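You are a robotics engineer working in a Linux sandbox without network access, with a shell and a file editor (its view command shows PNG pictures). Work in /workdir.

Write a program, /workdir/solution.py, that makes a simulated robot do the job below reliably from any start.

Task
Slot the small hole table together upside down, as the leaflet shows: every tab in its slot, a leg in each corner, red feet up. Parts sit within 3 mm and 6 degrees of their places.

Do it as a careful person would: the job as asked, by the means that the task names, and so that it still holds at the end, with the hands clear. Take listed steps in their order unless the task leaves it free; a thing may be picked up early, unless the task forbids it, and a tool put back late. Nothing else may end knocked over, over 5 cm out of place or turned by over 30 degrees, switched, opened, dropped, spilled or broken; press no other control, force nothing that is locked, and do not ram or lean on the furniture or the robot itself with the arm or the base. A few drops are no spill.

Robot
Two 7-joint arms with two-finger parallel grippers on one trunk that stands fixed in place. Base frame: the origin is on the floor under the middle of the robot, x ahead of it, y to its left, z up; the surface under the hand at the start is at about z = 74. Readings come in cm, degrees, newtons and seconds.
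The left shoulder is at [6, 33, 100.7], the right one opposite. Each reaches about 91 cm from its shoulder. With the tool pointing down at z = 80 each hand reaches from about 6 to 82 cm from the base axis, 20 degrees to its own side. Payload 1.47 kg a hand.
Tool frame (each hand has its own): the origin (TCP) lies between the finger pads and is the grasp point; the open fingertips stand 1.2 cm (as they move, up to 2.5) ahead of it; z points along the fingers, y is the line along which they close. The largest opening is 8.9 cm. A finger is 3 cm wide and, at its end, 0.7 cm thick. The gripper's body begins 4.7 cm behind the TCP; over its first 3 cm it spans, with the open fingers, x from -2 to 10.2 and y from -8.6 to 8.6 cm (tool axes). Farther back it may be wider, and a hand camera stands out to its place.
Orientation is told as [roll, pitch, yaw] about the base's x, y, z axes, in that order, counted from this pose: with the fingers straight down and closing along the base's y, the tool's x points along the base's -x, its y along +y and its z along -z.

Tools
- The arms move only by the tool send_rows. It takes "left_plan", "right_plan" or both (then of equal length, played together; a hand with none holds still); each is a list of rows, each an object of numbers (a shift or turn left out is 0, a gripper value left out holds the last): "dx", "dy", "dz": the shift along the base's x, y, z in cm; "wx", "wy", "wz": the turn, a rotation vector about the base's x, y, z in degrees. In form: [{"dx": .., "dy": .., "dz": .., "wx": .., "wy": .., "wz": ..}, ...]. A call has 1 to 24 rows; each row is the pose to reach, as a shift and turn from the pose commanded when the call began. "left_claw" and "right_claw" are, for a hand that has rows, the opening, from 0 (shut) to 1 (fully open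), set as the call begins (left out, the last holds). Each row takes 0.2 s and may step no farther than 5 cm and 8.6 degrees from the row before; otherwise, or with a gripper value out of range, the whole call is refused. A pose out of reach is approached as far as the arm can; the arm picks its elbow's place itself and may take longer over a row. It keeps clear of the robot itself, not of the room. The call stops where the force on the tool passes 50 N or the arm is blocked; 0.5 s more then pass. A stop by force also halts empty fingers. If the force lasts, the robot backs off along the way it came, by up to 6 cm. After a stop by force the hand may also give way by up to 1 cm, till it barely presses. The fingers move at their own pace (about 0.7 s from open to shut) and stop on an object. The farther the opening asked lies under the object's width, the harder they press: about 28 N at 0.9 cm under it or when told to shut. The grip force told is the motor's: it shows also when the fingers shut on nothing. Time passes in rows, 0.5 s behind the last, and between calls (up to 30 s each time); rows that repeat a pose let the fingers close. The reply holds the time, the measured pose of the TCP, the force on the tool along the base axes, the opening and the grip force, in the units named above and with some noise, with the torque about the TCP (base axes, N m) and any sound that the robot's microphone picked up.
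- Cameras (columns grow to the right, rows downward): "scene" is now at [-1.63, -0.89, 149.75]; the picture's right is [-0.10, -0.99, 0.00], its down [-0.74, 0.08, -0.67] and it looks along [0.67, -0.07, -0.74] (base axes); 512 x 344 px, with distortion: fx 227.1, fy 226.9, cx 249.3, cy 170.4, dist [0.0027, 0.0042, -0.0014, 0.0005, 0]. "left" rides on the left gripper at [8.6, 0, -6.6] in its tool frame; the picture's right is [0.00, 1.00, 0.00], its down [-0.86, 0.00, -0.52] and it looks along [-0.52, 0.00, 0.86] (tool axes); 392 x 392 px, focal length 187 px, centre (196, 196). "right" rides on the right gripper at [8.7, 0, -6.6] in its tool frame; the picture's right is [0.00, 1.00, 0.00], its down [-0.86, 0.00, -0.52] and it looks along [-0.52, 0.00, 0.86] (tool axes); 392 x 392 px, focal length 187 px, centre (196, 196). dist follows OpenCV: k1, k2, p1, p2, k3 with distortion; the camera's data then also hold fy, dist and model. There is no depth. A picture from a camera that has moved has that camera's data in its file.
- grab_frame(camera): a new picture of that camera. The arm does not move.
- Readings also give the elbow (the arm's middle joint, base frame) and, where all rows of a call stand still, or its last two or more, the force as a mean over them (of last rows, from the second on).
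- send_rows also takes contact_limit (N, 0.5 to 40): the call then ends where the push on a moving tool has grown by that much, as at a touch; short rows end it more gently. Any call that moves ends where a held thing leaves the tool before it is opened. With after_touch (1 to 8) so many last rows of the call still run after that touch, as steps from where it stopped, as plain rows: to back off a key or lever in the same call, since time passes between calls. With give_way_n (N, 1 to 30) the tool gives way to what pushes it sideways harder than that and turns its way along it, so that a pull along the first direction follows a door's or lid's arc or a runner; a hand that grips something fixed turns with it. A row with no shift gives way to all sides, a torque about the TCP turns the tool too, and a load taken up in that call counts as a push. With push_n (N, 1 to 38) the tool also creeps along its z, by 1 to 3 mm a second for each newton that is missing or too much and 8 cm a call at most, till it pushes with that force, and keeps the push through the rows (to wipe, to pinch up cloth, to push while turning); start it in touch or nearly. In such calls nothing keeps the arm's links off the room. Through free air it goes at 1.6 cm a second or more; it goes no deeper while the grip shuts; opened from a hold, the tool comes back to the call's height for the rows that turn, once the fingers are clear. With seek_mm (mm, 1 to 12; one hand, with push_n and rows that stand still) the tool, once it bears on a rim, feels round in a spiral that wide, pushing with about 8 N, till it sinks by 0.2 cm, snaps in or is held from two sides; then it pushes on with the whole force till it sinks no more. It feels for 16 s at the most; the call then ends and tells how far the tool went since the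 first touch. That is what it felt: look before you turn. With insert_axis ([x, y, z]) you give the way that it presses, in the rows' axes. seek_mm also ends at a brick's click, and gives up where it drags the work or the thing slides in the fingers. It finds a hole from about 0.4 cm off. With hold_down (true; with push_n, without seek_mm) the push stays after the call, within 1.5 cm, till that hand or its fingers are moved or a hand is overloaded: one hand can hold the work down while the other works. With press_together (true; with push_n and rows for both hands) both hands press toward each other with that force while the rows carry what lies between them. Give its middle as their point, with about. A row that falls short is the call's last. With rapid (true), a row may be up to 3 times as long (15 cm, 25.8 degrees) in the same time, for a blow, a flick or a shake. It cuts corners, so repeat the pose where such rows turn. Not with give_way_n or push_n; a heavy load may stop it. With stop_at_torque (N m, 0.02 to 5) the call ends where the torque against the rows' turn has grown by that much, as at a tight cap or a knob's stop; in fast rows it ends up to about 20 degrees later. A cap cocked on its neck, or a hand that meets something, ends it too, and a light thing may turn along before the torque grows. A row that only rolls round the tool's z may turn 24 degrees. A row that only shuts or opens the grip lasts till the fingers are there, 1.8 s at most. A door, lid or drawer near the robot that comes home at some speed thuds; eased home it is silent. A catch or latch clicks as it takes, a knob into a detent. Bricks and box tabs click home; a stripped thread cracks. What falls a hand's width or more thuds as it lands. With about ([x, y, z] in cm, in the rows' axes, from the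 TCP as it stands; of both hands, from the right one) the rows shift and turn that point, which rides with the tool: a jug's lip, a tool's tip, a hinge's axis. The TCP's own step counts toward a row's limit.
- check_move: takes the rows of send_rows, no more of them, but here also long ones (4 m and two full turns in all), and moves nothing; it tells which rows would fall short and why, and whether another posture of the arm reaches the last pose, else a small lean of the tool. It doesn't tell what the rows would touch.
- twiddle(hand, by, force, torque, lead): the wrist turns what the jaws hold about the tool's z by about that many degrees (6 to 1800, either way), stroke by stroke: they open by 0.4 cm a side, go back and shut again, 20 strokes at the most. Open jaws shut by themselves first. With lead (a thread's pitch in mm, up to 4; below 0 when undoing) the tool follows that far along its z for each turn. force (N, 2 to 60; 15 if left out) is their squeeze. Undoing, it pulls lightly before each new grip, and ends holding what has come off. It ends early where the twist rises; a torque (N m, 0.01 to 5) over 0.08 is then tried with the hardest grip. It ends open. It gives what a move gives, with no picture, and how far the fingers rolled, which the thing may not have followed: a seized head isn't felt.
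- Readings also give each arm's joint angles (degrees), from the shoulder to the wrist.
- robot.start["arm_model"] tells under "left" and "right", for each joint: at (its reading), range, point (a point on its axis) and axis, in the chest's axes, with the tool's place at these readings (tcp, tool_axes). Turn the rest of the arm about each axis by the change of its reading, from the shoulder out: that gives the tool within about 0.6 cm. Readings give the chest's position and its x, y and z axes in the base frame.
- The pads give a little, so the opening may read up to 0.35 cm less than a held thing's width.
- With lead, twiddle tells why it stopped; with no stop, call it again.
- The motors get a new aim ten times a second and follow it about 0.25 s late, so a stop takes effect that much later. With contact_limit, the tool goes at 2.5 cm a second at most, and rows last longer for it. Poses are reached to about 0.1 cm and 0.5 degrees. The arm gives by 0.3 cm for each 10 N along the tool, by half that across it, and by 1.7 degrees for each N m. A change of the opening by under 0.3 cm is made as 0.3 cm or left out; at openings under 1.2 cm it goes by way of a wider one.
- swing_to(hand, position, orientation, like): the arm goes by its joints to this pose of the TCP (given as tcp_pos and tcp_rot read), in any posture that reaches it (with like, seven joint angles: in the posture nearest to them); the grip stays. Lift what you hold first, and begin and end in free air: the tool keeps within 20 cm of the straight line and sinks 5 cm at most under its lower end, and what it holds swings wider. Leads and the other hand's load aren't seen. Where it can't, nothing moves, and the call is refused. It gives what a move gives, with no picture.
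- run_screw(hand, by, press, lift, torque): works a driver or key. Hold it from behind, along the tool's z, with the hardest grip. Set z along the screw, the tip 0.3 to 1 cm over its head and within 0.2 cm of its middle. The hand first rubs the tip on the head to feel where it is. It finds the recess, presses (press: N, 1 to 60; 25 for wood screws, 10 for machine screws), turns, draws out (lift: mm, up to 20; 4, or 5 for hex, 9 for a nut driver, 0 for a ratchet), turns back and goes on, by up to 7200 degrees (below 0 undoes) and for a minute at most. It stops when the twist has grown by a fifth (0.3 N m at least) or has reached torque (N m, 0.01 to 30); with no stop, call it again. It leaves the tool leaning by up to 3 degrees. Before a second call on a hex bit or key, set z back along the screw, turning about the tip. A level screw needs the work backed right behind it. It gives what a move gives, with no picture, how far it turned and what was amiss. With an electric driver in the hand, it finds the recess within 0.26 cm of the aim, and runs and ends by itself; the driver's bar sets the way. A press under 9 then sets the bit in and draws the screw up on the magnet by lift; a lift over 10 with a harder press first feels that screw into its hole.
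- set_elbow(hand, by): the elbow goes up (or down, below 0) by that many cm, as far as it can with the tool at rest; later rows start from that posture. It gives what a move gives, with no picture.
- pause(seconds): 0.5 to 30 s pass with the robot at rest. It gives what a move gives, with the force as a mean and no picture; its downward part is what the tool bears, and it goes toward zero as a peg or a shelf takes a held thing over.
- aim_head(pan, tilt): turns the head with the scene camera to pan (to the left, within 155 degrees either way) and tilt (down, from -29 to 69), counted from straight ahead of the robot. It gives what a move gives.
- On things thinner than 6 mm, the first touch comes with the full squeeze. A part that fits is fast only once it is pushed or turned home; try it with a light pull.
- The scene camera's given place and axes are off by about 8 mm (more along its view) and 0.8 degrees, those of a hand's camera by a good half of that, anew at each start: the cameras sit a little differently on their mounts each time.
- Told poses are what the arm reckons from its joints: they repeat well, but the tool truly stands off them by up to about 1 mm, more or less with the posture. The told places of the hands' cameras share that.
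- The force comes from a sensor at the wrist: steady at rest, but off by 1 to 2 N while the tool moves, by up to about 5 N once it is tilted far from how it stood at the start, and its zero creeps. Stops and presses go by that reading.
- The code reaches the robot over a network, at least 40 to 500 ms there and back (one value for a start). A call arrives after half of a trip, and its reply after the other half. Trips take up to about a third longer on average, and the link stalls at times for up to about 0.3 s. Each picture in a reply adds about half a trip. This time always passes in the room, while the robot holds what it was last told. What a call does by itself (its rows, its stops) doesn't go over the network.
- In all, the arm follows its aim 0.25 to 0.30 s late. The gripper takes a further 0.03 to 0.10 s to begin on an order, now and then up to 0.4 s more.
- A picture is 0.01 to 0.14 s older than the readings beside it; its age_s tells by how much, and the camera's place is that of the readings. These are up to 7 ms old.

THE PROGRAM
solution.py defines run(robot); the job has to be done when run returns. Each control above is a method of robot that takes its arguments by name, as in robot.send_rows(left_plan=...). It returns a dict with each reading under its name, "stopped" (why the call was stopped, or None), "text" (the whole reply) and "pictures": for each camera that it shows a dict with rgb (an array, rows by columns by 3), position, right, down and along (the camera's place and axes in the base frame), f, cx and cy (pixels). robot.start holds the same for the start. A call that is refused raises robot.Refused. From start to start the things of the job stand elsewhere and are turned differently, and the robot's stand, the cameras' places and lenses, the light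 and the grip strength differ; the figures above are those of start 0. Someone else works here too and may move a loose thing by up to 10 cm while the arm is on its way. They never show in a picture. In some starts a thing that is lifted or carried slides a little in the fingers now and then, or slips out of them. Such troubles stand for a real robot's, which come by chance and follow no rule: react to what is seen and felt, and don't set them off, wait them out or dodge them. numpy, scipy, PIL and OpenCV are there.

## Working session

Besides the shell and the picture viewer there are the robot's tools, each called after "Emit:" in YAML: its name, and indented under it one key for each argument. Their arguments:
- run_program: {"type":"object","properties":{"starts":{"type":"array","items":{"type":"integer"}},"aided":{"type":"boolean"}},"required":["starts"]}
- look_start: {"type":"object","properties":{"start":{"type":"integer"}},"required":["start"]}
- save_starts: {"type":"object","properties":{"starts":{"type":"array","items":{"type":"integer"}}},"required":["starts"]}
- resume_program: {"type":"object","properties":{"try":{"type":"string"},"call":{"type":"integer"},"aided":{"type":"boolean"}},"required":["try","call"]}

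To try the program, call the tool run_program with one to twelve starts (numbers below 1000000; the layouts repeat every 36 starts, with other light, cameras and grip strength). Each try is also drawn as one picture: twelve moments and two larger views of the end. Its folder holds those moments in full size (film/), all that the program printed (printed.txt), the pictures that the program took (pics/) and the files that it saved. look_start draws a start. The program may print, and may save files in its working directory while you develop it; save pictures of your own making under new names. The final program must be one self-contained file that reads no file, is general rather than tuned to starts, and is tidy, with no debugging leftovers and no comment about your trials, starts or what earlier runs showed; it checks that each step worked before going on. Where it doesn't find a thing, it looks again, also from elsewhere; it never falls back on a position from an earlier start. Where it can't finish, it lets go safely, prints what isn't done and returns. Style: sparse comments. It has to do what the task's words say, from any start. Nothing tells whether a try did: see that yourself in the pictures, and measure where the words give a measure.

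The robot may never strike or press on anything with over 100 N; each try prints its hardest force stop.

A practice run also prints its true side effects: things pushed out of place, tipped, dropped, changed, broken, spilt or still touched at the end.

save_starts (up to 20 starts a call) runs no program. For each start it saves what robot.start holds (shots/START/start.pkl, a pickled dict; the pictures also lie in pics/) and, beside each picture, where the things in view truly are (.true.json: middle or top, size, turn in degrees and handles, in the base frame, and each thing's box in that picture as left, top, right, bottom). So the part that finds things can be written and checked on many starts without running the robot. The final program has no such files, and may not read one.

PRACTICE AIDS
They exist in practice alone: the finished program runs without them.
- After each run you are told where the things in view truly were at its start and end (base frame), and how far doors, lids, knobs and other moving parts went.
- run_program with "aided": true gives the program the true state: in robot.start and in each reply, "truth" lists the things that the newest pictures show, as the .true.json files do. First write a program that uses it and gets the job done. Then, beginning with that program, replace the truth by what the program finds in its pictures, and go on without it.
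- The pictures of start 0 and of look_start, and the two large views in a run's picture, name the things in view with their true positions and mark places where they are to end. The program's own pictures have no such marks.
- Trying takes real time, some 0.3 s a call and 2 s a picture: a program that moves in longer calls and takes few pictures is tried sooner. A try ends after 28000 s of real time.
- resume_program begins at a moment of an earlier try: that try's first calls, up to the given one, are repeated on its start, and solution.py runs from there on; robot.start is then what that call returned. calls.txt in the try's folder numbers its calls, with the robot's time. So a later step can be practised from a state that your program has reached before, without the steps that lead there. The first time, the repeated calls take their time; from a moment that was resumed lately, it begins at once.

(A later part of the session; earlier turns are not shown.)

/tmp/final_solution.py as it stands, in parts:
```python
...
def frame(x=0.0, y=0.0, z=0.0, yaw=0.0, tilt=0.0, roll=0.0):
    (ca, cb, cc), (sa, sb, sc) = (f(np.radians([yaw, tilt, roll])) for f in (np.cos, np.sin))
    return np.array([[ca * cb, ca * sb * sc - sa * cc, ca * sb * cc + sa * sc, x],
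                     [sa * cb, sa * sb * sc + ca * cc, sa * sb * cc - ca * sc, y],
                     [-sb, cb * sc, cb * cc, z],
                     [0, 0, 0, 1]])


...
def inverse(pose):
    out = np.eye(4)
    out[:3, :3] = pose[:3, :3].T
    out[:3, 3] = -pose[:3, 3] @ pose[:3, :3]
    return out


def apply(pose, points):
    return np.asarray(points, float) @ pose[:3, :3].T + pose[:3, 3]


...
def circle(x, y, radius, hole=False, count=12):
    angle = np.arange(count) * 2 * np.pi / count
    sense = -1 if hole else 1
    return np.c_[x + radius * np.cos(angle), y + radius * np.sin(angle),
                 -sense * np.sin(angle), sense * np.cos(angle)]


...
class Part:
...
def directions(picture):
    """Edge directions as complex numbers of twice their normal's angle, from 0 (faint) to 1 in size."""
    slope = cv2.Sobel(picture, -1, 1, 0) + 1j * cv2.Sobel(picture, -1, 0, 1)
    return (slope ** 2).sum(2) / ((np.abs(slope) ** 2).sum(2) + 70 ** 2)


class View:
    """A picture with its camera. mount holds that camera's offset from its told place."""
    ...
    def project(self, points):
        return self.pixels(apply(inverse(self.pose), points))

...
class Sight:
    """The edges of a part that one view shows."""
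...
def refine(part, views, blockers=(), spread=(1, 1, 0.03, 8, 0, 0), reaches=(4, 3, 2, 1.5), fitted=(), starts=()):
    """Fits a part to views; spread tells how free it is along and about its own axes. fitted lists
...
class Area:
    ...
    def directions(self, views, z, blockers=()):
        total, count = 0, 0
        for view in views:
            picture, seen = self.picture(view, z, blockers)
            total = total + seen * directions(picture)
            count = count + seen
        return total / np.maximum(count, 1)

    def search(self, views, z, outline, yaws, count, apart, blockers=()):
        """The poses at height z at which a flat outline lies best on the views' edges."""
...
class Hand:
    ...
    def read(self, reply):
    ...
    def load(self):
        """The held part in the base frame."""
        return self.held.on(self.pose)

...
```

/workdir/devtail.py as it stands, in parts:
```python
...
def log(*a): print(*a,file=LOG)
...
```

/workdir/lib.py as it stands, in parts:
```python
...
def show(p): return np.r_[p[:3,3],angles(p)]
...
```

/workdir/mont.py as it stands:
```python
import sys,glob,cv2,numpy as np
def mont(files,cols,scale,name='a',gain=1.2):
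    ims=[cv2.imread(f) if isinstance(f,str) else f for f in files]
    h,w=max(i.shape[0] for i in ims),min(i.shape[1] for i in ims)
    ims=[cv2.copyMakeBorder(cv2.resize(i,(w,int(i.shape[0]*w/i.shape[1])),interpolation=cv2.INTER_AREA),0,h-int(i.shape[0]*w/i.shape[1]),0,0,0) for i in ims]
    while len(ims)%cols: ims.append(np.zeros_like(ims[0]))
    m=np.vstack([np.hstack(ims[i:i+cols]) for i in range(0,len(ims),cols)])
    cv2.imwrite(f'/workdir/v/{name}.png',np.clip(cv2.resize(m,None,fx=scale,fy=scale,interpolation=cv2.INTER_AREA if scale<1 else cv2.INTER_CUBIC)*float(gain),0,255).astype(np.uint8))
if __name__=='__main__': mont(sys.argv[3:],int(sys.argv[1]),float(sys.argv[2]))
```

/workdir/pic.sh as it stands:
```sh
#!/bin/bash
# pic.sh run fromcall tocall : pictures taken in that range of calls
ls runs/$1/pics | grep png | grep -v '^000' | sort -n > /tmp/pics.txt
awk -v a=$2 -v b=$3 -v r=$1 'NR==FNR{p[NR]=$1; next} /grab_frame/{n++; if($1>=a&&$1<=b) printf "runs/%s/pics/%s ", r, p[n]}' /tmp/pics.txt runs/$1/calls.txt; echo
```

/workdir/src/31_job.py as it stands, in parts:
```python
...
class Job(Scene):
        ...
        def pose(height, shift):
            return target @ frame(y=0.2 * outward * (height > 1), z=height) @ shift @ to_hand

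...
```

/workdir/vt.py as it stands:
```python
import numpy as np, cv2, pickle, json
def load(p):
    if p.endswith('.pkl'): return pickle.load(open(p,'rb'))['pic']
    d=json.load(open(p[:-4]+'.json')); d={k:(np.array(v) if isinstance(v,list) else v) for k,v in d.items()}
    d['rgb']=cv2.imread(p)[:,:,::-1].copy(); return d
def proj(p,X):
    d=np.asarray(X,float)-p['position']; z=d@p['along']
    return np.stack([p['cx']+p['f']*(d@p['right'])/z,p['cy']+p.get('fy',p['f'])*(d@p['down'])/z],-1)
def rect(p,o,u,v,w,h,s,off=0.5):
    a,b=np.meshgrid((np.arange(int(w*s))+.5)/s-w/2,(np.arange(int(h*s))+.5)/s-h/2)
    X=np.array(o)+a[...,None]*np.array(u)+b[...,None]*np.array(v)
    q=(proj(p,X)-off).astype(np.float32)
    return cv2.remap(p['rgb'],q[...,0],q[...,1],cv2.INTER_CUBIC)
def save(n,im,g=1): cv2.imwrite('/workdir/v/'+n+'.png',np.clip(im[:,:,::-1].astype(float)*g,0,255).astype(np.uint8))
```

```bash
cd /workdir && grep -n "== call 447" -A 110 runs/046_start2033/log.txt | cut -c1-200 | head -150
```

```text
268:== call 447
269-take leg left [50.44 -8.44 84.97 39.11 -0.    0.  ] grasp [ 0.   0.  -1.4  0.  15.   0. ] merit 0.0
270-   seen [ 0.    0.09  0.   -0.92 -0.    0.  ] 0.85 61
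271-   seen [ 0.02  0.01 -0.   -0.44 -0.    0.  ] 0.76 55
272-   gripped 0.2 [50.46 -8.33 83.55 38.4  15.    0.2 ] F [-0.1  0.4 -0.1] T [-0.03 -0.05  0.03] w 4.0 
273-   gripped 0.2 [50.46 -8.33 83.55 38.4  15.    0.2 ] F [-0.1  0.4 -0.1] T [-0.03 -0.05  0.03] w 4.0 
274-   grip [ 0.07 -0.03  0.13  0.23  1.73 -0.05] 0.51 37
275-   plate [ 61.47  12.21  74.61 177.29] 0.66 404
276-   miss [-0.01 -0.07  0.15  0.35  1.83 -0.05]
277-   down [ 69.95   5.51  88.62 177.4   15.1    0.  ] F [ 0.1  0.  -1.7] T [-0.05  0.    0.  ] w 4.0 stopped in row 16 (left hand): the force on the tool changed by as much as was asked; the command
278-   SAG 0.06
279-   grip [-0.07 -0.01 -0.    0.1   0.34  0.03] 0.39 28
280-   plate [ 61.46  12.21  74.63 177.27] 0.69 417
281-   miss [-0.09 -0.01  0.07  0.04 -0.03  0.08]
282-      [ 0.02  0.    5.17  0.04 -0.03  0.08] F [0.1 0.  0.3] aim 5.2 
283-      [-0.02  0.04  4.78 -0.06 -0.03  0.08] F [0.  0.  0.4] aim 4.75 
284-      [-0.04  0.05  4.44 -0.06 -0.03  0.08] F [-0.32  0.39  2.8 ] aim 4.25 
285-      [-0.07  0.08  4.22 -0.08  0.17  0.17] F [0.1 0.  0.2] aim 4.22 stopped in row 4 (left hand): 
286-      [ 0.01  0.01  4.18 -0.21  0.27  0.27] F [-0.32  0.49  1.3 ] aim 4.18 stopped in row 4 (left hand): 
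287-      [ 0.01 -0.04  4.05  0.31 -0.33 -0.22] F [-0.3  -0.01  0.6 ] aim 4.04 stopped in row 4 (left hand): 
288-      [-0.04 -0.06  4.   -0.24  0.47 -0.02] F [-0.1 -0.1  0.8] aim 4.0 stopped in row 4 (left hand): 
289-      [-0.01 -0.01  3.91  0.26 -0.33 -0.02] F [-0.1  0.1  0.8] aim 3.91 stopped in row 4 (left hand): 
290-      [ 0.06  0.    3.9  -0.38 -0.03  0.17] F [-0.1 -0.   1.1] aim 3.9 stopped in row 4 (left hand): 
291-      [-0.01  0.01  3.82  0.21  0.27 -0.21] F [-0.7   0.07  1.7 ] aim 3.82 stopped in row 4 (left hand): 
292-      [ 0.06  0.07  3.8   0.11 -0.23 -0.22] F [-0.29 -0.11  1.1 ] aim 3.8 stopped in row 4 (left hand): 
293-      [-0.04 -0.08  3.72  0.17 -0.13  0.37] F [-0.7  -0.03  0.7 ] aim 3.71 stopped in row 4 (left hand): 
294-      [-0.06  0.02  3.7  -0.38  0.27  0.17] F [-0.89 -0.14  1.1 ] aim 3.7 stopped in row 4 (left hand): 
295-      [ 0.06  0.06  3.72  0.06  0.17 -0.02] F [-1.42  0.33  1.9 ] aim 3.72 stopped in row 4 (left hand): 
296-      [-0.04 -0.01  3.66  0.01 -0.23 -0.22] F [-1.31  0.14  1.8 ] aim 3.66 stopped in row 4 (left hand): 
297-      [-0.03 -0.02  3.65  0.01  0.27 -0.21] F [-0.9   0.06  1.8 ] aim 3.65 stopped in row 4 (left hand): 
298-      [ 0.05  0.03  3.68 -0.02 -0.03 -0.12] F [-1.4  -0.07  1.9 ] aim 3.68 stopped in row 4 (left hand): 
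299-      [ 0.05 -0.03  3.63 -0.04  0.07 -0.02] F [-1.69 -0.18  2.3 ] aim 3.63 stopped in row 4 (left hand): 
300-      [ 0.    0.02  3.62 -0.28 -0.13  0.17] F [-1.52  0.43  2.1 ] aim 3.62 stopped in row 4 (left hand): 
301-      [-0.03 -0.03  3.59  0.34 -0.13  0.08] F [-1.92  0.31  1.9 ] aim 3.59 stopped in row 4 (left hand): 
302-      [ 0.01 -0.03  3.6   0.22  0.17  0.17] F [-1.5   0.03  2.5 ] aim 3.6 stopped in row 4 (left hand): 
303-      [-0.1   0.03  3.53 -0.26  0.07  0.08] F [-1.38 -0.37  2.9 ] aim 3.53 stopped in row 4 (left hand): 
304-      [ 0.05  0.03  3.61  0.21 -0.03 -0.22] F [-1.5  -0.07  2.6 ] aim 3.61 stopped in row 4 (left hand): 
305-      [ 0.03 -0.04  3.59 -0.04  0.07 -0.02] F [-2.2 -0.1  2.5] aim 3.59 stopped in row 4 (left hand): 
306-      [-0.    0.01  3.57 -0.04 -0.03 -0.02] F [-2.2 -0.1  2.1] aim 3.57 stopped in row 4 (left hand): 
307-      [-0.03  0.02  3.54 -0.08  0.37  0.18] F [-2.7  -0.03  3.2 ] aim 3.54 stopped in row 4 (left hand): 
308-      [ 0.23 -0.04  3.63 -0.14 -0.83 -0.03] F [-0.33  0.68  5.6 ] aim 3.54 
309-      [ 0.33 -0.06  3.65 -0.04 -0.83 -0.03] F [-0.32  0.39  5.6 ] aim 3.54 
310-      [ 0.17 -0.03  3.64 -0.04 -0.93 -0.03] F [0.18 0.51 5.5 ] aim 3.54 
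311-      [ 0.25 -0.09  3.62  0.46 -1.03 -0.03] F [ 0.02 -0.5   5.4 ] aim 3.54 
312-      [ 0.26 -0.07  3.62 -0.44 -1.13 -0.03] F [-0.1 -0.1  5.5] aim 3.54 
313-      [ 0.4  -0.16  3.63 -0.02 -0.83 -0.12] F [ 0.75 -1.07  5.6 ] aim 3.54 
314-      [-0.07 -0.15  3.52  0.08 -0.63 -0.12] F [-0.98 -0.35  2.8 ] aim 3.54 
315-      [-0.2   0.07  3.43 -0.06 -0.03  0.08] F [-2.11  0.1   2.7 ] aim 3.43 stopped in row 4 (left hand): 
316-      [-0.19 -0.01  3.43 -0.14 -0.03 -0.02] F [-2.2 -0.1  2.2] aim 3.43 stopped in row 4 (left hand): 
317-      [-0.17  0.01  3.44  0.16  0.07 -0.02] F [-2.41  0.19  2.2 ] aim 3.44 stopped in row 4 (left hand): 
318-      [-0.15 -0.01  3.44  0.04 -0.43  0.07] F [-2.6  -0.02  2.5 ] aim 3.44 stopped in row 4 (left hand): 
319-      [-0.46 -0.06  3.25  0.08  0.47 -0.12] F [-1.21  0.14  1.2 ] aim 3.25 stopped in row 4 (left hand): 
320-      [-0.37 -0.06  3.3  -0.02  0.37 -0.12] F [-1.6   0.02  1.9 ] aim 3.3 stopped in row 4 (left hand): 
321-      [-0.33 -0.04  3.31 -0.04  0.17 -0.02] F [-0.92  0.36  1.1 ] aim 3.31 stopped in row 4 (left hand): 
322-      [-0.43 -0.04  3.25 -0.04  0.37 -0.02] F [-1.39 -0.17  1.7 ] aim 3.25 stopped in row 4 (left hand): 
323-      [-0.39 -0.07  3.26 -0.04  0.77 -0.02] F [-0.79 -0.14  1.2 ] aim 3.26 stopped in row 4 (left hand): 
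324-      [-0.43 -0.03  3.22 -0.16  0.27  0.08] F [-2.01  0.2   1.8 ] aim 3.22 stopped in row 4 (left hand): 
325-      [-0.39  0.02  3.25 -0.06  0.67  0.08] F [-0.72  0.37  0.9 ] aim 3.25 stopped in row 4 (left hand): 
326-      [-0.41 -0.03  3.23 -0.06  0.27  0.08] F [-1.29 -0.16  1.5 ] aim 3.23 stopped in row 4 (left hand): 
327-      [-0.37  0.01  3.25  0.04  0.47  0.08] F [-0.91  0.26  1.  ] aim 3.25 stopped in row 4 (left hand): 
328-      [-0.41 -0.01  3.23 -0.06  0.37  0.08] F [-1.1  -0.05  1.3 ] aim 3.23 stopped in row 4 (left hand): 
329-      [-0.23 -0.01  3.33  0.04  0.27  0.08] F [-2.52  0.28  2.3 ] aim 3.33 stopped in row 4 (left hand): 
330-      [ 0.08  0.01  3.2  -0.06 -0.83  0.07] F [0.  0.  0.1] aim 3.2 stopped in row 4 (left hand): 
331-      [-0.33 -0.07  2.97 -0.02  0.07 -0.12] F [-0.   0.1  0.1] aim 2.97 stopped in row 5 (left hand): 
332-   RETRY
333-   grip [ 0.15  0.02 -0.   -0.03 -0.05  0.01] 0.19 14
334-   plate [ 61.48  12.2   74.61 177.3 ] 0.67 412
335-   miss [ 0.13  0.02 -0.05 -0.07  0.02 -0.11]
336-   down [ 69.83   5.51  87.57 176.9   13.    -0.1 ] F [ 0.   0.  -2.8] T [-0.01 -0.01  0.01] w 4.0 
337-TROUBLE the leg touched nothing
338-   plate [ 61.48  12.21  74.64 177.24] 0.62 1734
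339-   PLATE SEARCHED [ 61.48  12.21  74.65 177.24  -0.     0.  ]
340-   check long rib True 0.65 0
341-   check long rib True 0.69 0
342-   check cross rib True 0.66 0
343-   check cross rib True 0.79 0
344-   CHECK long apron True 0.66 -8
345-   CHECK long apron True 0.79 9
346-   check short apron True 0.6 0
347-   check short apron True 0.47 0
348-   check leg True 0.69 0
349-== call 534
350-park at [49.87 -7.33 85.   90.   -0.    0.  ]
351-   down [49.78 -7.4  82.04 89.8  13.3  -0.1 ] F [ 0.1 -0.2 -2.6] T [-0.01  0.04  0.  ] w 4.0 
352-TROUBLE the leg touched nothing
353-   plate [ 61.48  12.19  74.64 177.31] 0.66 3339
354-   review leg [ 0.1   0.02 -0.01  0.46 -0.    0.  ] 0.84 271
355-== call 550
356-park at [ 51.87 -15.33  85.   135.    -0.     0.  ]
357-   down [ 51.91 -15.36  82.03 134.5   13.1    0.3 ] F [ 0.  -0.2 -2.8] T [0.   0.   0.01] w 4.0 
358-TROUBLE the leg touched nothing
359-TROUBLE a leg slipped out of the fingers
360-   plate [ 61.45  12.1   74.59 177.4 ] 0.64 1387
361-   PLATE SEARCHED [ 61.45  12.1   74.59 177.4   -0.     0.  ]
362-   review leg [-0.11  0.06 -0.02  0.03 -0.    0.  ] 0.8 181
363-   FOUND ('leg', array([ 75.22, -30.74,  76.  , -22.61,   0.  , -90.  ]), 0.85, 0.67)
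364-== call 575
365-RESCUE leg [ 75.22 -30.74  76.   -22.61   0.   -90.  ]
366-park at [ 77.87 -33.33  85.   135.    -0.     0.  ]
367-take leg right [  75.22  -30.74   76.     10.11  -90.   -122.72] grasp [ 0.9  0.  -3.   0.  75.   0. ] merit -4.2
368-   seen [ 0.11  0.    0.05 -0.3  -0.25  0.06] 0.86 62
369-   seen [-0.13 -0.01 -0.09 -0.92  0.09  0.11] 0.76 55
370-   gripped -0.1 [  74.14  -33.44   76.96 -112.5   -15.1     0.4 ] F [ 0.   1.  -0.3] T [-0.15  0.    0.03] w 4.0 
371-   gripped -0.1 [  74.14  -33.44   76.96 -112.5   -15.1     0.4 ] F [ 0.   1.  -0.3] T [-0.15  0.    0.03] w 4.0 
372-   down [ 77.26 -32.66  82.04 134.9   75.1   -0.1 ] F [-0.3 -0.4  0.8] T [0.11 0.12 0.12] w 4.0 stopped in row 7 (right hand): the force on the tool changed by as much as was asked; the commanded 
373-== call 591
374-STRAIGHTEN long apron 18
375-   plate [ 61.51  12.2   74.62 177.33] 0.71 609
376-   plate [ 61.48  12.22  74.64 177.28] 0.73 4201
377-   check long rib True 0.65 0
378-   check long rib True 0.62 0
```

```bash
cd /workdir && sed -n '462,474p;515,536p' runs/046_start2033/calls.txt | cut -c1-260; python3 mont.py 4 1.0 $(./pic.sh 046_start2033 450 535)
```

```text
462 727.6 s send_rows
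463 728.7 s send_rows
464 729.8 s send_rows
465 730.9 s pause
466 731.0 s grab_frame
467 732.3 s send_rows
468 733.4 s send_rows
469 734.6 s send_rows
470 736.1 s send_rows
471 737.6 s send_rows
472 739.1 s send_rows
473 740.6 s send_rows
474 742.0 s send_rows
515 812.1 s send_rows
516 813.8 s send_rows
517 815.8 s send_rows
518 817.9 s send_rows
519 819.0 s send_rows
520 820.1 s pause
521 820.3 s grab_frame
522 824.9 s send_rows
523 826.0 s send_rows
524 827.9 s send_rows
525 830.4 s send_rows
526 830.5 s grab_frame
527 832.9 s send_rows
528 833.0 s grab_frame
529 834.6 s send_rows
530 834.7 s grab_frame
531 837.3 s send_rows
532 837.4 s grab_frame
533 839.5 s send_rows
534 839.6 s grab_frame
535 849.0 s send_rows
536 850.3 s send_rows
```

View /workdir/v/a.png

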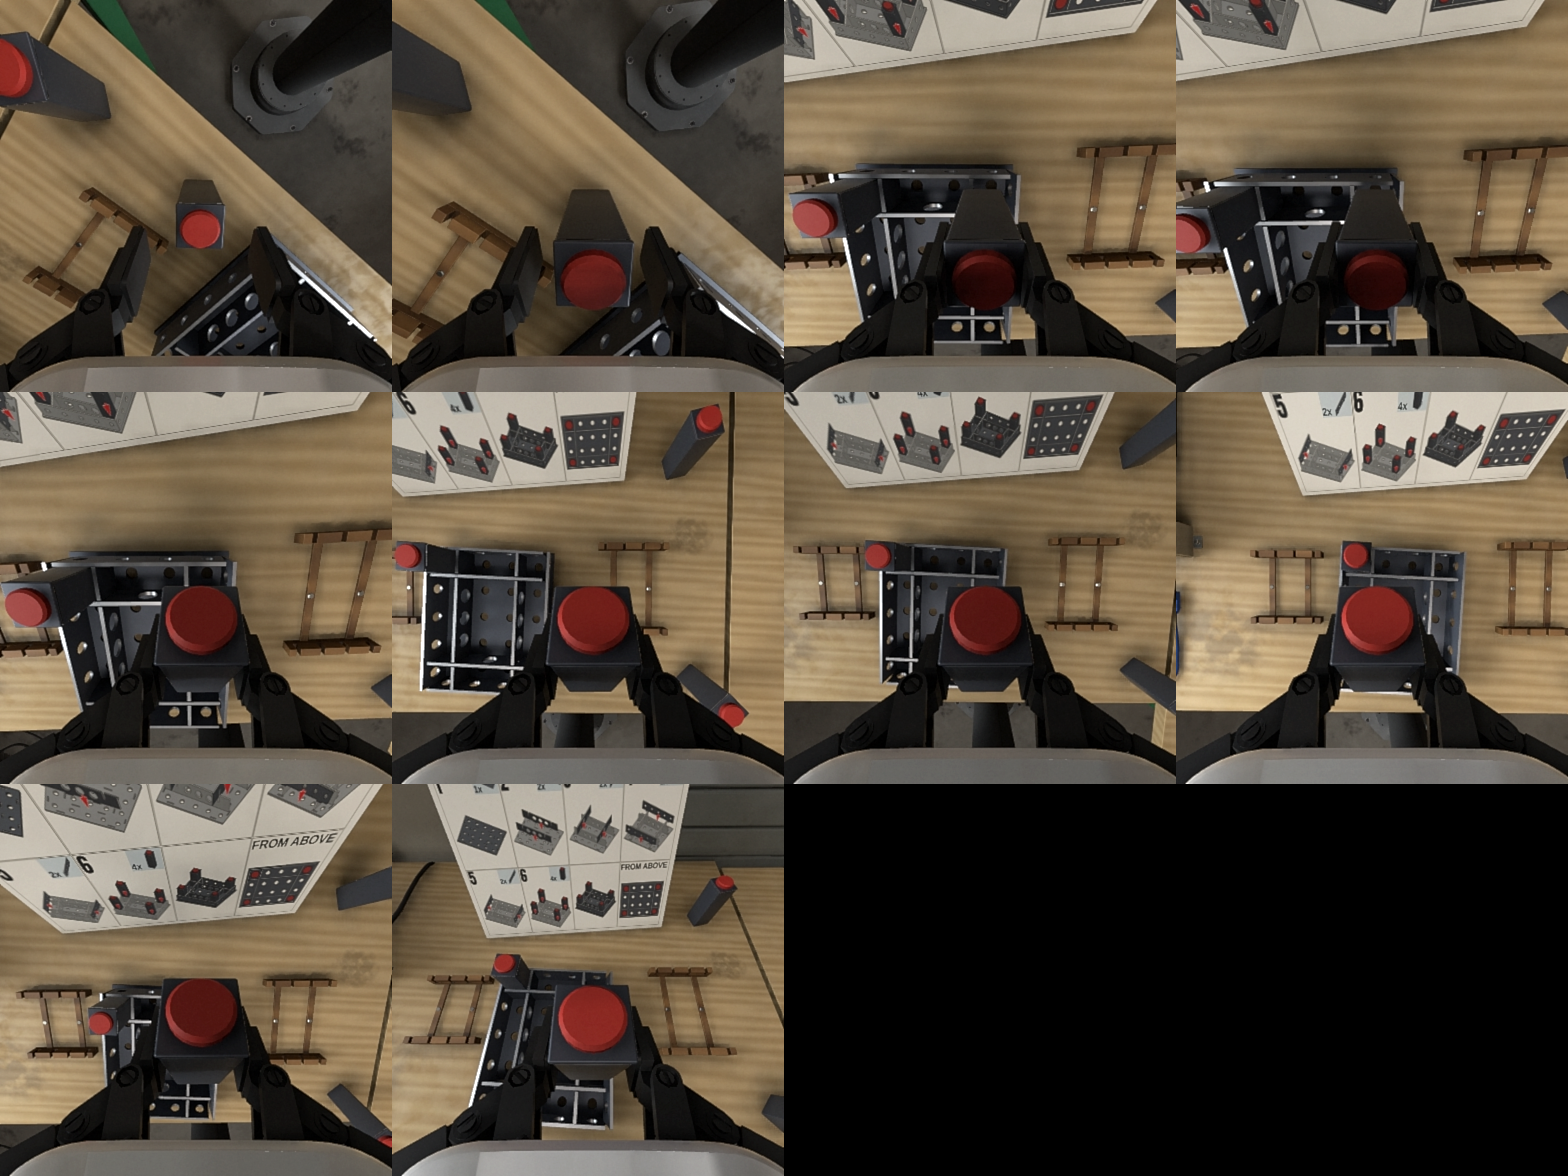

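```bash
cd /workdir && grep -c "aim .* stopped" runs/04[0256]*/log.txt | grep -v ':0'; cat > q2.py <<'E'
import glob,re,numpy as np
out=[]
for f in sorted(glob.glob('runs/04[0256]_*/log.txt')):
    T=open(f).read()
    for blk in T.split('== call')[1:]:
        if not re.search(r'\ntake leg',blk) or 'SAG' not in blk: continue
        g=[(np.array(re.findall(r'-?\d+\.\d*',l.split(']')[0]),float),float(l.split()[-2]),int(l.split()[-1])) for l in blk.split('\n') if l.startswith('   grip [')]
        n=len([l for l in blk.split('\n') if ' aim ' in l])
        gr=re.search(r'grasp \[([^]]*)\]',blk).group(1).split()
        out.append((round(sum(x[0][4] for x in g),2),round(sum(x[0][0] for x in g),2),[x[1] for x in g],g[0][2],n,gr[4],f[5:18],blk.split()[0]))
print(len(out))
t=np.array([o[0] for o in out]); print(np.percentile(t,[0,5,25,50,75,95,100]))
n=np.array([o[4] for o in out]); print(np.bincount(n))
print(np.percentile([min(o[2]) for o in out],[0,5,25,50,75,95,100]))
for o in out:
    if abs(o[0])>0.7 or o[4]>8: print(*o)
E
python3 q2.py
```

```text
runs/046_start2033/log.txt:40
150
[-0.6    -0.08    0.14    0.26    0.4775  1.7335  3.03  ]
[  0   0   0   0   0  17 127   1   0   0   0   0   0   3   0   0   0   0
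   0   0   0   0   0   0   1   0   0   0   0   0   0   0   0   0   0   0
   0   0   0   0   0   0   0   0   0   0   0   0   0   0   1]
[0.19   0.4035 0.54   0.64   0.74   0.8465 0.91  ]
0.88 0.11 [0.71, 0.53, 0.47, 0.78] 51 24 15. 040_start1020 469
1.24 0.0 [0.64, 0.53] 46 13 15. 040_start1020 527
0.82 0.04 [0.51, 0.61] 37 5 15. 040_start1025 431
1.38 0.3 [0.88, 0.5] 63 6 15. 042_start1010 453
1.49 0.12 [0.56, 0.76] 40 6 15. 042_start1030 542
1.55 0.14 [0.43, 0.44] 31 5 15. 042_start1036 407
1.36 0.07 [0.43, 0.38] 31 6 15. 042_start1036 436
0.78 0.01 [0.69, 0.65] 50 5 15. 042_start1039 489
3.03 0.08 [0.76, 0.63] 55 7 60. 042_start1039 550
1.94 0.21 [0.47, 0.61] 34 6 15. 042_start1042 419
0.75 0.06 [0.65, 0.56] 47 5 15. 042_start1042 484
0.77 0.19 [0.43, 0.46] 31 5 15. 045_start2017 395
1.46 0.16 [0.44, 0.76] 32 6 15. 045_start2021 535
2.28 0.2 [0.49, 0.69] 35 6 15. 045_start2022 455
2.06 0.21 [0.39, 0.47] 28 5 15. 045_start2025 681
2.34 0.05 [0.92, 0.91] 66 13 60. 045_start2025 714
0.71 0.1 [0.33, 0.73] 24 6 15. 045_start2026 935
1.1 0.2 [0.57, 0.43] 41 5 15. 045_start2027 457
2.1 0.17 [0.5, 0.71] 36 6 15. 046_start2026 579
1.46 0.0 [0.57, 0.61] 41 6 15. 046_start2031 423
1.64 -0.01 [0.58, 0.42] 42 13 15. 046_start2033 408
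2.02 0.15 [0.51, 0.39, 0.19] 37 50 15. 046_start2033 447
1.81 -0.06 [0.53, 0.46] 38 6 15. 046_start2033 735
1.57 0.22 [0.46, 0.75] 33 6 15. 046_start2035 523
1.64 0.3 [0.62, 0.38] 45 5 15. 046_start2035 558
```

```bash
cd /workdir && cat devlib.py | head -60; ls runs/046_start2033 | tr '\n' ' '
```

```text
import numpy as np, cv2, json, pickle, time
from scipy.spatial.transform import Rotation as Rot
R0=np.diag([-1.,1,-1])
def rot(rpy): return Rot.from_euler('xyz',rpy,degrees=True).as_matrix()@R0
class D:
    def __init__(s,robot):
        s.r=robot; s.last=dict(robot.start); s.n=0
    def pose(s,h): return np.array(s.last[h+'_tcp_pos'],float),rot(s.last[h+'_tcp_rot'])
    def up(s,o):
        s.last.update(o); return o
    def move(s,h,p,R=None,step=4.5,claw=None,**kw):
        p0,Ra=s.pose(h)
        if R is None: R=Ra
        d=np.array(p,float)-p0; w=Rot.from_matrix(R@Ra.T).as_rotvec(degrees=True)
        n=int(max(1,np.ceil(np.linalg.norm(d)/step),np.ceil(np.linalg.norm(w)/8)))
        m=min(n,24)
        rows=[dict(zip(('dx','dy','dz','wx','wy','wz'),map(float,np.r_[d,w]*(i+1)/n))) for i in range(m)]
        if claw is not None: kw[h+'_claw']=claw
        o=s.up(s.r.send_rows(**{h+'_plan':rows},**kw))
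        if m<n and not o['stopped']: return s.move(h,p,R,step)
        print('move',h,np.round(p,2),'->',o[h+'_tcp_pos'],o[h+'_tcp_rot'],o[h+'_contact_force'],o[h+'_grip_width'],o['stopped'],list(o['pictures']) if 'pictures' in o else None)
        return o
    def cam(s,h,eye,target,roll=0):
        a=np.array(target,float)-eye; a/=np.linalg.norm(a)
        yaw=np.degrees(np.arctan2(a[1],a[0])); el=np.degrees(np.arcsin(-a[2]))
        R=rot([0,el-58.9,yaw])
        return s.move(h,np.array(eye)-R@[8.6,0,-6.6],R)
    def snap(s,c,name):
        o=s.up(s.r.grab_frame(camera=c)); p=o['pictures'][c]
        pickle.dump(dict(pic=p,state={k:v for k,v in o.items() if k!='pictures'}),open(name+'.pkl','wb'))
        cv2.imwrite(name+'.png',p['rgb'][:,:,::-1]); return p
calls.txt film film.png final.pkl log.txt look001.pkl look002.pkl look003.pkl look004.pkl look005.pkl look006.pkl look007.pkl look008.pkl look009.pkl look010.pkl look011.pkl look012.pkl look013.pkl look014.pkl look015.pkl look016.pkl look017.pkl look018.pkl look019.pkl look020.pkl look021.pkl look022.pkl look023.pkl look024.pkl look025.pkl look026.pkl look027.pkl pics printed.txt search0575.pkl search0692.pkl search0735.pkl solution.py state0047.pkl state0084.pkl state0111.pkl state0147.pkl state0189.pkl state0207.pkl state0248.pkl state0288.pkl state0327.pkl state0368.pkl state0408.pkl state0447.pkl state0534.pkl state0550.pkl state0575.pkl state0591.pkl state0615.pkl state0637.pkl state0669.pkl state0692.pkl state0711.pkl state0735.pkl state0766.pkl state0798.pkl survey.pkl 
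```

```bash
cd /workdir && cat lib.py; cat > q3.py <<'E'
import glob,re,sys
from lib import *
def mk(d):
    v=View.__new__(View); v.__dict__=dict(d); v.rgb=v.rgb.astype(np.float32); v.directions=directions(v.rgb); return v
def legs():
    for f in sorted(glob.glob('runs/04[0256]_*/look*.pkl')):
        d=pickle.load(open(f,'rb'))
        if d['held'] and d['held'][0]=='leg': yield f,d
def draw(v,parts,S=3,win=(120,140,280,330)):
    im=(255*(v.rgb/255).clip(0,1)**0.5).astype(np.uint8)
    x0,y0,x1,y1=win
    im=cv2.resize(im[y0:y1,x0:x1],None,fx=S,fy=S,interpolation=cv2.INTER_CUBIC)
    for p,c in parts:
        s=Sight(v,p); px=v.project(apply(p.pose,s.edges[:,:3]))
        for q in px: cv2.circle(im,tuple(np.rint((q-(x0,y0)+.5)*S-.5).astype(int)),1,c,-1)
    return im
if __name__=='__main__':
    ims=[]
    for f in sys.argv[1:]:
        d=pickle.load(open('runs/'+f+'.pkl','rb')); v=mk(d['view'])
        p=Part('leg',d['hand']@d['held'][1]); print(show(d['held'][1]))
        ims.append(np.vstack([draw(v,[]),draw(v,[(p,(0,255,0))])]))
    cv2.imwrite('v/a.png',np.hstack(ims)[...,::-1])
E
python3 q3.py 046_start2033/look017 046_start2033/look019 046_start2033/look020 046_start2033/look021
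```

```text
import glob,json,pickle,time,os,sys
for f in sorted(glob.glob('/workdir/src/[0-3]*.py')): exec(compile(open(f).read(),f,'exec'))
np.set_printoptions(precision=2,suppress=True,linewidth=200)
from vt import load,save
CAM=frame(-8.6,0,6.6)@np.array([[0,.856,.517,0],[1,0,0,0],[0,.517,-.856,0],[0,0,0,1]])
def handview(f,mount=None,opening=8.9):
    v=View(load(f),mount)
    if 'scene' not in f: v.blockers=list(carried(v.told@inverse(CAM),gripper_boxes(opening)))[1:]
    return v
def draw(view,parts,blockers=(),k=2,gain=1.3):
    im=cv2.resize(np.clip(view.rgb*gain,0,255).astype(np.uint8),None,fx=k,fy=k,interpolation=cv2.INTER_CUBIC)
    for p in parts:
        s=Sight(view,p,[b for b in blockers if not np.allclose(b,p.box)]); t=inverse(view.pose)@p.pose; s.locate(t,1.5)
        px=view.pixels(apply(t,s.edges[:,:3])); ok=s.found.copy(); ok[s.found]=np.abs(s.misses(t))<.6
        for q,o in zip(px,ok): cv2.circle(im,tuple(int(round(((c+.5)*k-.5)*4)) for c in q),3,(0,255,0) if o else (255,0,255),-1,cv2.LINE_AA,2)
    return im
def show(p): return np.r_[p[:3,3],angles(p)]
def unslim(d):
    v=View.__new__(View); v.__dict__.update(d); v.rgb=v.rgb.astype(np.float32); v.directions=directions(v.rgb); return v
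def pk(f): return pickle.load(open(f,'rb'))
def log(*a): print(*a)
def keep(*a): pass
def slim(v): return None
class FakeRobot:
    def __init__(s,n=0): s.start=pk(f'/workdir/shots/{n}/start.pkl')
def layout(n):
    th={}
    for c in ['scene','left','right']:
        for t in json.load(open(f'/workdir/shots/{n}/pics/000_{c}.true.json'))['things']: th[(t['name'],tuple(t['centre']))]=t
    J=Job(FakeRobot(n))
    for (nm,c),t in th.items():
        if 'hole plate' in nm: J.plate=Part('plate',frame(c[0],c[1],74.6,t['yaw']))
        elif 'tube leg' in nm: J.loose.append(Part('leg',frame(c[0],c[1],85,t['yaw'])))
        elif nm in STRIPS: J.loose.append(Part(nm,frame(c[0],c[1],79.4,t['yaw']))); J.slots.append(J.loose[-1])
    rx=J.slots[0].pose[0,3]; yc=min(p.pose[1,3] for p in J.slots if p.kind=='long apron')-17.4
    J.area=Area.around(J.plate.pose,50,.5); P=J.area.points
    J.room=np.clip(np.minimum(np.minimum(P[...,0]-(rx-25),rx+18-P[...,0]),np.minimum(P[...,1]-(yc-45),yc+36-P[...,1])),0,99)
    J.furniture=[TABLE_TOP]+J.rack_boxes()
    return J
def stash(*a): pass
def checkpoint(*a): pass

def state(f):
    src=open('/workdir/devtail.py').read(); exec(src[src.index('def restore'):src.index('def make_job')],globals())
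    return restore(FakeRobot(),f)
def topmap(J,marks=(),k=7):
    im=np.clip(J.room*20,0,160).astype(np.uint8); im=cv2.resize(im,None,fx=k*J.area.cell,fy=k*J.area.cell,interpolation=cv2.INTER_NEAREST); im=np.dstack([im]*3)
    o=J.area.points[0,0]
    def poly(b,c):
        pts=np.array([b[:3,3]+b[:3,:3]@(np.array(s)*b[3,:3]) for s in itertools.product((-1,1),repeat=3)])[:,:2]
        cv2.polylines(im,[cv2.convexHull(np.rint((pts-o)*k).astype(np.int32))],True,c,1)
    for b in J.furniture[1:]: poly(b,(255,255,0))
    for b in J.obstacles(): poly(b,(0,255,0))
    for b in marks: poly(b,(255,0,0))
    return np.ascontiguousarray(im.transpose(1,0,2)[::-1,::-1])
[ -0.35  -0.04   1.55   0.27 -13.35  -0.16]
[ -0.38  -0.03   1.49   0.24 -13.27  -0.11]
[ -0.43  -0.04   1.41   0.34 -12.93  -0.1 ]
[ -0.29  -0.02   1.45   0.31 -12.98  -0.08]
```

View /workdir/v/a.png

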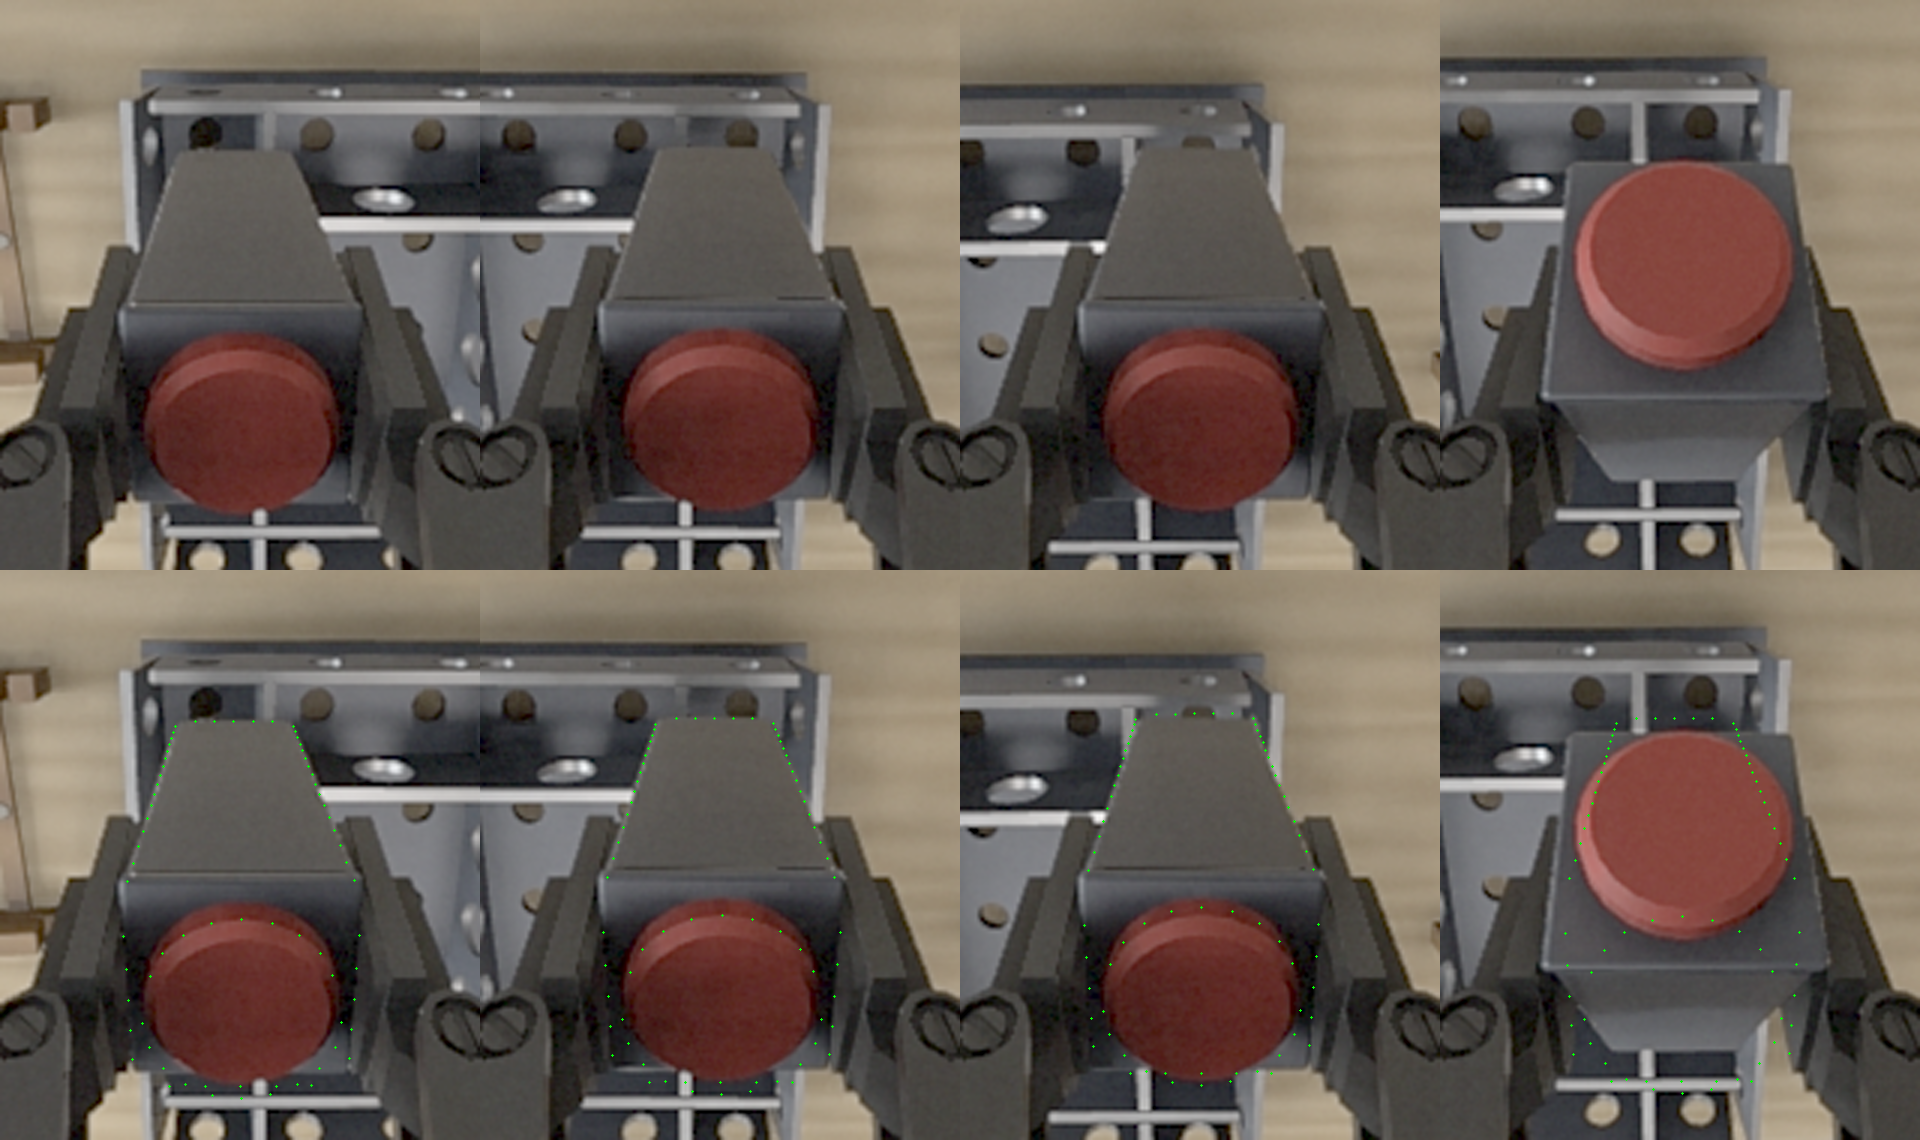

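```bash
cd /workdir && cat > q4.py <<'E'
from q3 import *
for f in ['046_start2033/look017','046_start2033/look019','046_start2033/look020','046_start2037/look017','046_start2037/look019']:
    d=pk('runs/'+f+'.pkl'); v=mk(d['view']); p=Part('leg',d['hand']@d['held'][1]); print(f,show(d['held'][1]))
    for dx,dz,t in itertools.product((-0.3,0,0.3),(0,),(-2,0)):
        s=refine(Part('leg',p.pose@frame(dx,0,dz,tilt=t)),[v],(),(0.3,0.05,0.2,0.5,2,0.2),(5,3,2,1.5))
        l=inverse(d['hand'])@s.pose
        print('  ',dx,dz,t,show(l),'bottom',apply(l,(0,0,-11)),round(s.support,2),s.count)
E
python3 q4.py
```

```text
046_start2033/look017 [ -0.35  -0.04   1.55   0.27 -13.35  -0.16]
   -0.3 0 -2 [ -0.48  -0.03   1.36   0.33 -14.5   -0.22] bottom [ 2.27 -0.06 -9.29] 0.72 52
   -0.3 0 0 [ -0.48  -0.03   1.35   0.31 -14.48  -0.21] bottom [ 2.27 -0.06 -9.3 ] 0.72 52
   0 0 -2 [ -0.64  -0.03   1.85   0.24 -14.72  -0.21] bottom [ 2.16 -0.06 -8.79] 0.67 48
   0 0 0 [ -0.56  -0.04   1.77   0.05 -14.09  -0.1 ] bottom [ 2.12 -0.06 -8.9 ] 0.6 43
   0.3 0 -2 [ -0.2   -0.04   1.73   0.23 -12.04  -0.17] bottom [ 2.09 -0.06 -9.03] 0.49 35
   0.3 0 0 [ -0.11  -0.04   1.7    0.4  -11.6   -0.2 ] bottom [ 2.1  -0.06 -9.07] 0.49 35
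046_start2033/look019 [ -0.38  -0.03   1.49   0.24 -13.27  -0.11]
   -0.3 0 -2 [ -0.59  -0.03   1.38   0.3  -14.47  -0.04] bottom [ 2.16 -0.03 -9.28] 0.61 44
   -0.3 0 0 [ -0.58  -0.03   1.36   0.32 -14.42  -0.04] bottom [ 2.16 -0.03 -9.29] 0.58 42
   0 0 -2 [ -0.63  -0.04   1.75   0.17 -13.76   0.03] bottom [ 1.99 -0.03 -8.94] 0.61 44
   0 0 0 [ -0.54  -0.04   1.66   0.04 -13.43   0.04] bottom [ 2.01 -0.03 -9.04] 0.6 43
   0.3 0 -2 [ -0.22  -0.05   1.75   0.23 -11.58  -0.08] bottom [ 1.99 -0.06 -9.02] 0.5 36
   0.3 0 0 [ -0.21  -0.05   1.75   0.22 -11.55  -0.07] bottom [ 1.99 -0.05 -9.03] 0.5 36
046_start2033/look020 [ -0.43  -0.04   1.41   0.34 -12.93  -0.1 ]
   -0.3 0 -2 [ -0.56  -0.04   1.37   0.45 -14.5   -0.09] bottom [ 2.2  -0.04 -9.28] 0.6 43
   -0.3 0 0 [ -0.5   -0.05   1.34   0.32 -13.52  -0.  ] bottom [ 2.07 -0.03 -9.35] 0.51 37
   0 0 -2 [ -0.22  -0.03   1.36   0.29 -10.58  -0.14] bottom [ 1.8  -0.05 -9.45] 0.57 41
   0 0 0 [ -0.22  -0.03   1.36   0.3  -10.47  -0.13] bottom [ 1.78 -0.05 -9.45] 0.54 39
   0.3 0 -2 [ -0.49  -0.04   1.63   0.34 -13.27  -0.05] bottom [ 2.04 -0.04 -9.08] 0.47 34
   0.3 0 0 [ -0.38  -0.04   1.53   0.52 -12.12  -0.09] bottom [ 1.93 -0.04 -9.23] 0.53 38
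046_start2037/look017 [ -0.36   0.02   1.38   0.26 -14.54  -0.13]
   -0.3 0 -2 [ -0.35   0.03   1.37   0.36 -14.5   -0.18] bottom [ 2.4   0.01 -9.28] 0.78 56
   -0.3 0 0 [ -0.35   0.03   1.37   0.35 -14.47  -0.18] bottom [ 2.4   0.01 -9.28] 0.78 56
   0 0 -2 [ -0.35   0.03   1.37   0.36 -14.49  -0.18] bottom [ 2.4   0.01 -9.28] 0.78 56
   0 0 0 [ -0.35   0.03   1.37   0.35 -14.46  -0.17] bottom [ 2.4   0.01 -9.28] 0.78 56
   0.3 0 -2 [ -0.08   0.03   1.44   0.33 -12.21  -0.19] bottom [ 2.25  0.01 -9.31] 0.56 40
   0.3 0 0 [ -0.05   0.04   1.43   0.37 -12.03  -0.22] bottom [ 2.24  0.01 -9.33] 0.57 41
046_start2037/look019 [ -0.2    0.05   1.54   0.14 -13.68  -0.15]
   -0.3 0 -2 [ -0.3    0.07   1.3    0.19 -14.79  -0.3 ] bottom [ 2.5   0.02 -9.33] 0.68 49
   -0.3 0 0 [ -0.3    0.06   1.3    0.16 -14.78  -0.29] bottom [ 2.5   0.02 -9.34] 0.68 49
   0 0 -2 [ -0.27   0.05   1.62   0.06 -13.72  -0.1 ] bottom [ 2.34  0.04 -9.06] 0.67 48
   0 0 0 [ -0.27   0.05   1.62   0.07 -13.71  -0.11] bottom [ 2.34  0.04 -9.07] 0.67 48
   0.3 0 -2 [ -0.08   0.     1.81   0.1  -12.25  -0.02] bottom [ 2.26  0.   -8.94] 0.46 33
   0.3 0 0 [ -0.27   0.05   1.62   0.07 -13.7   -0.11] bottom [ 2.34  0.04 -9.07] 0.67 48
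```

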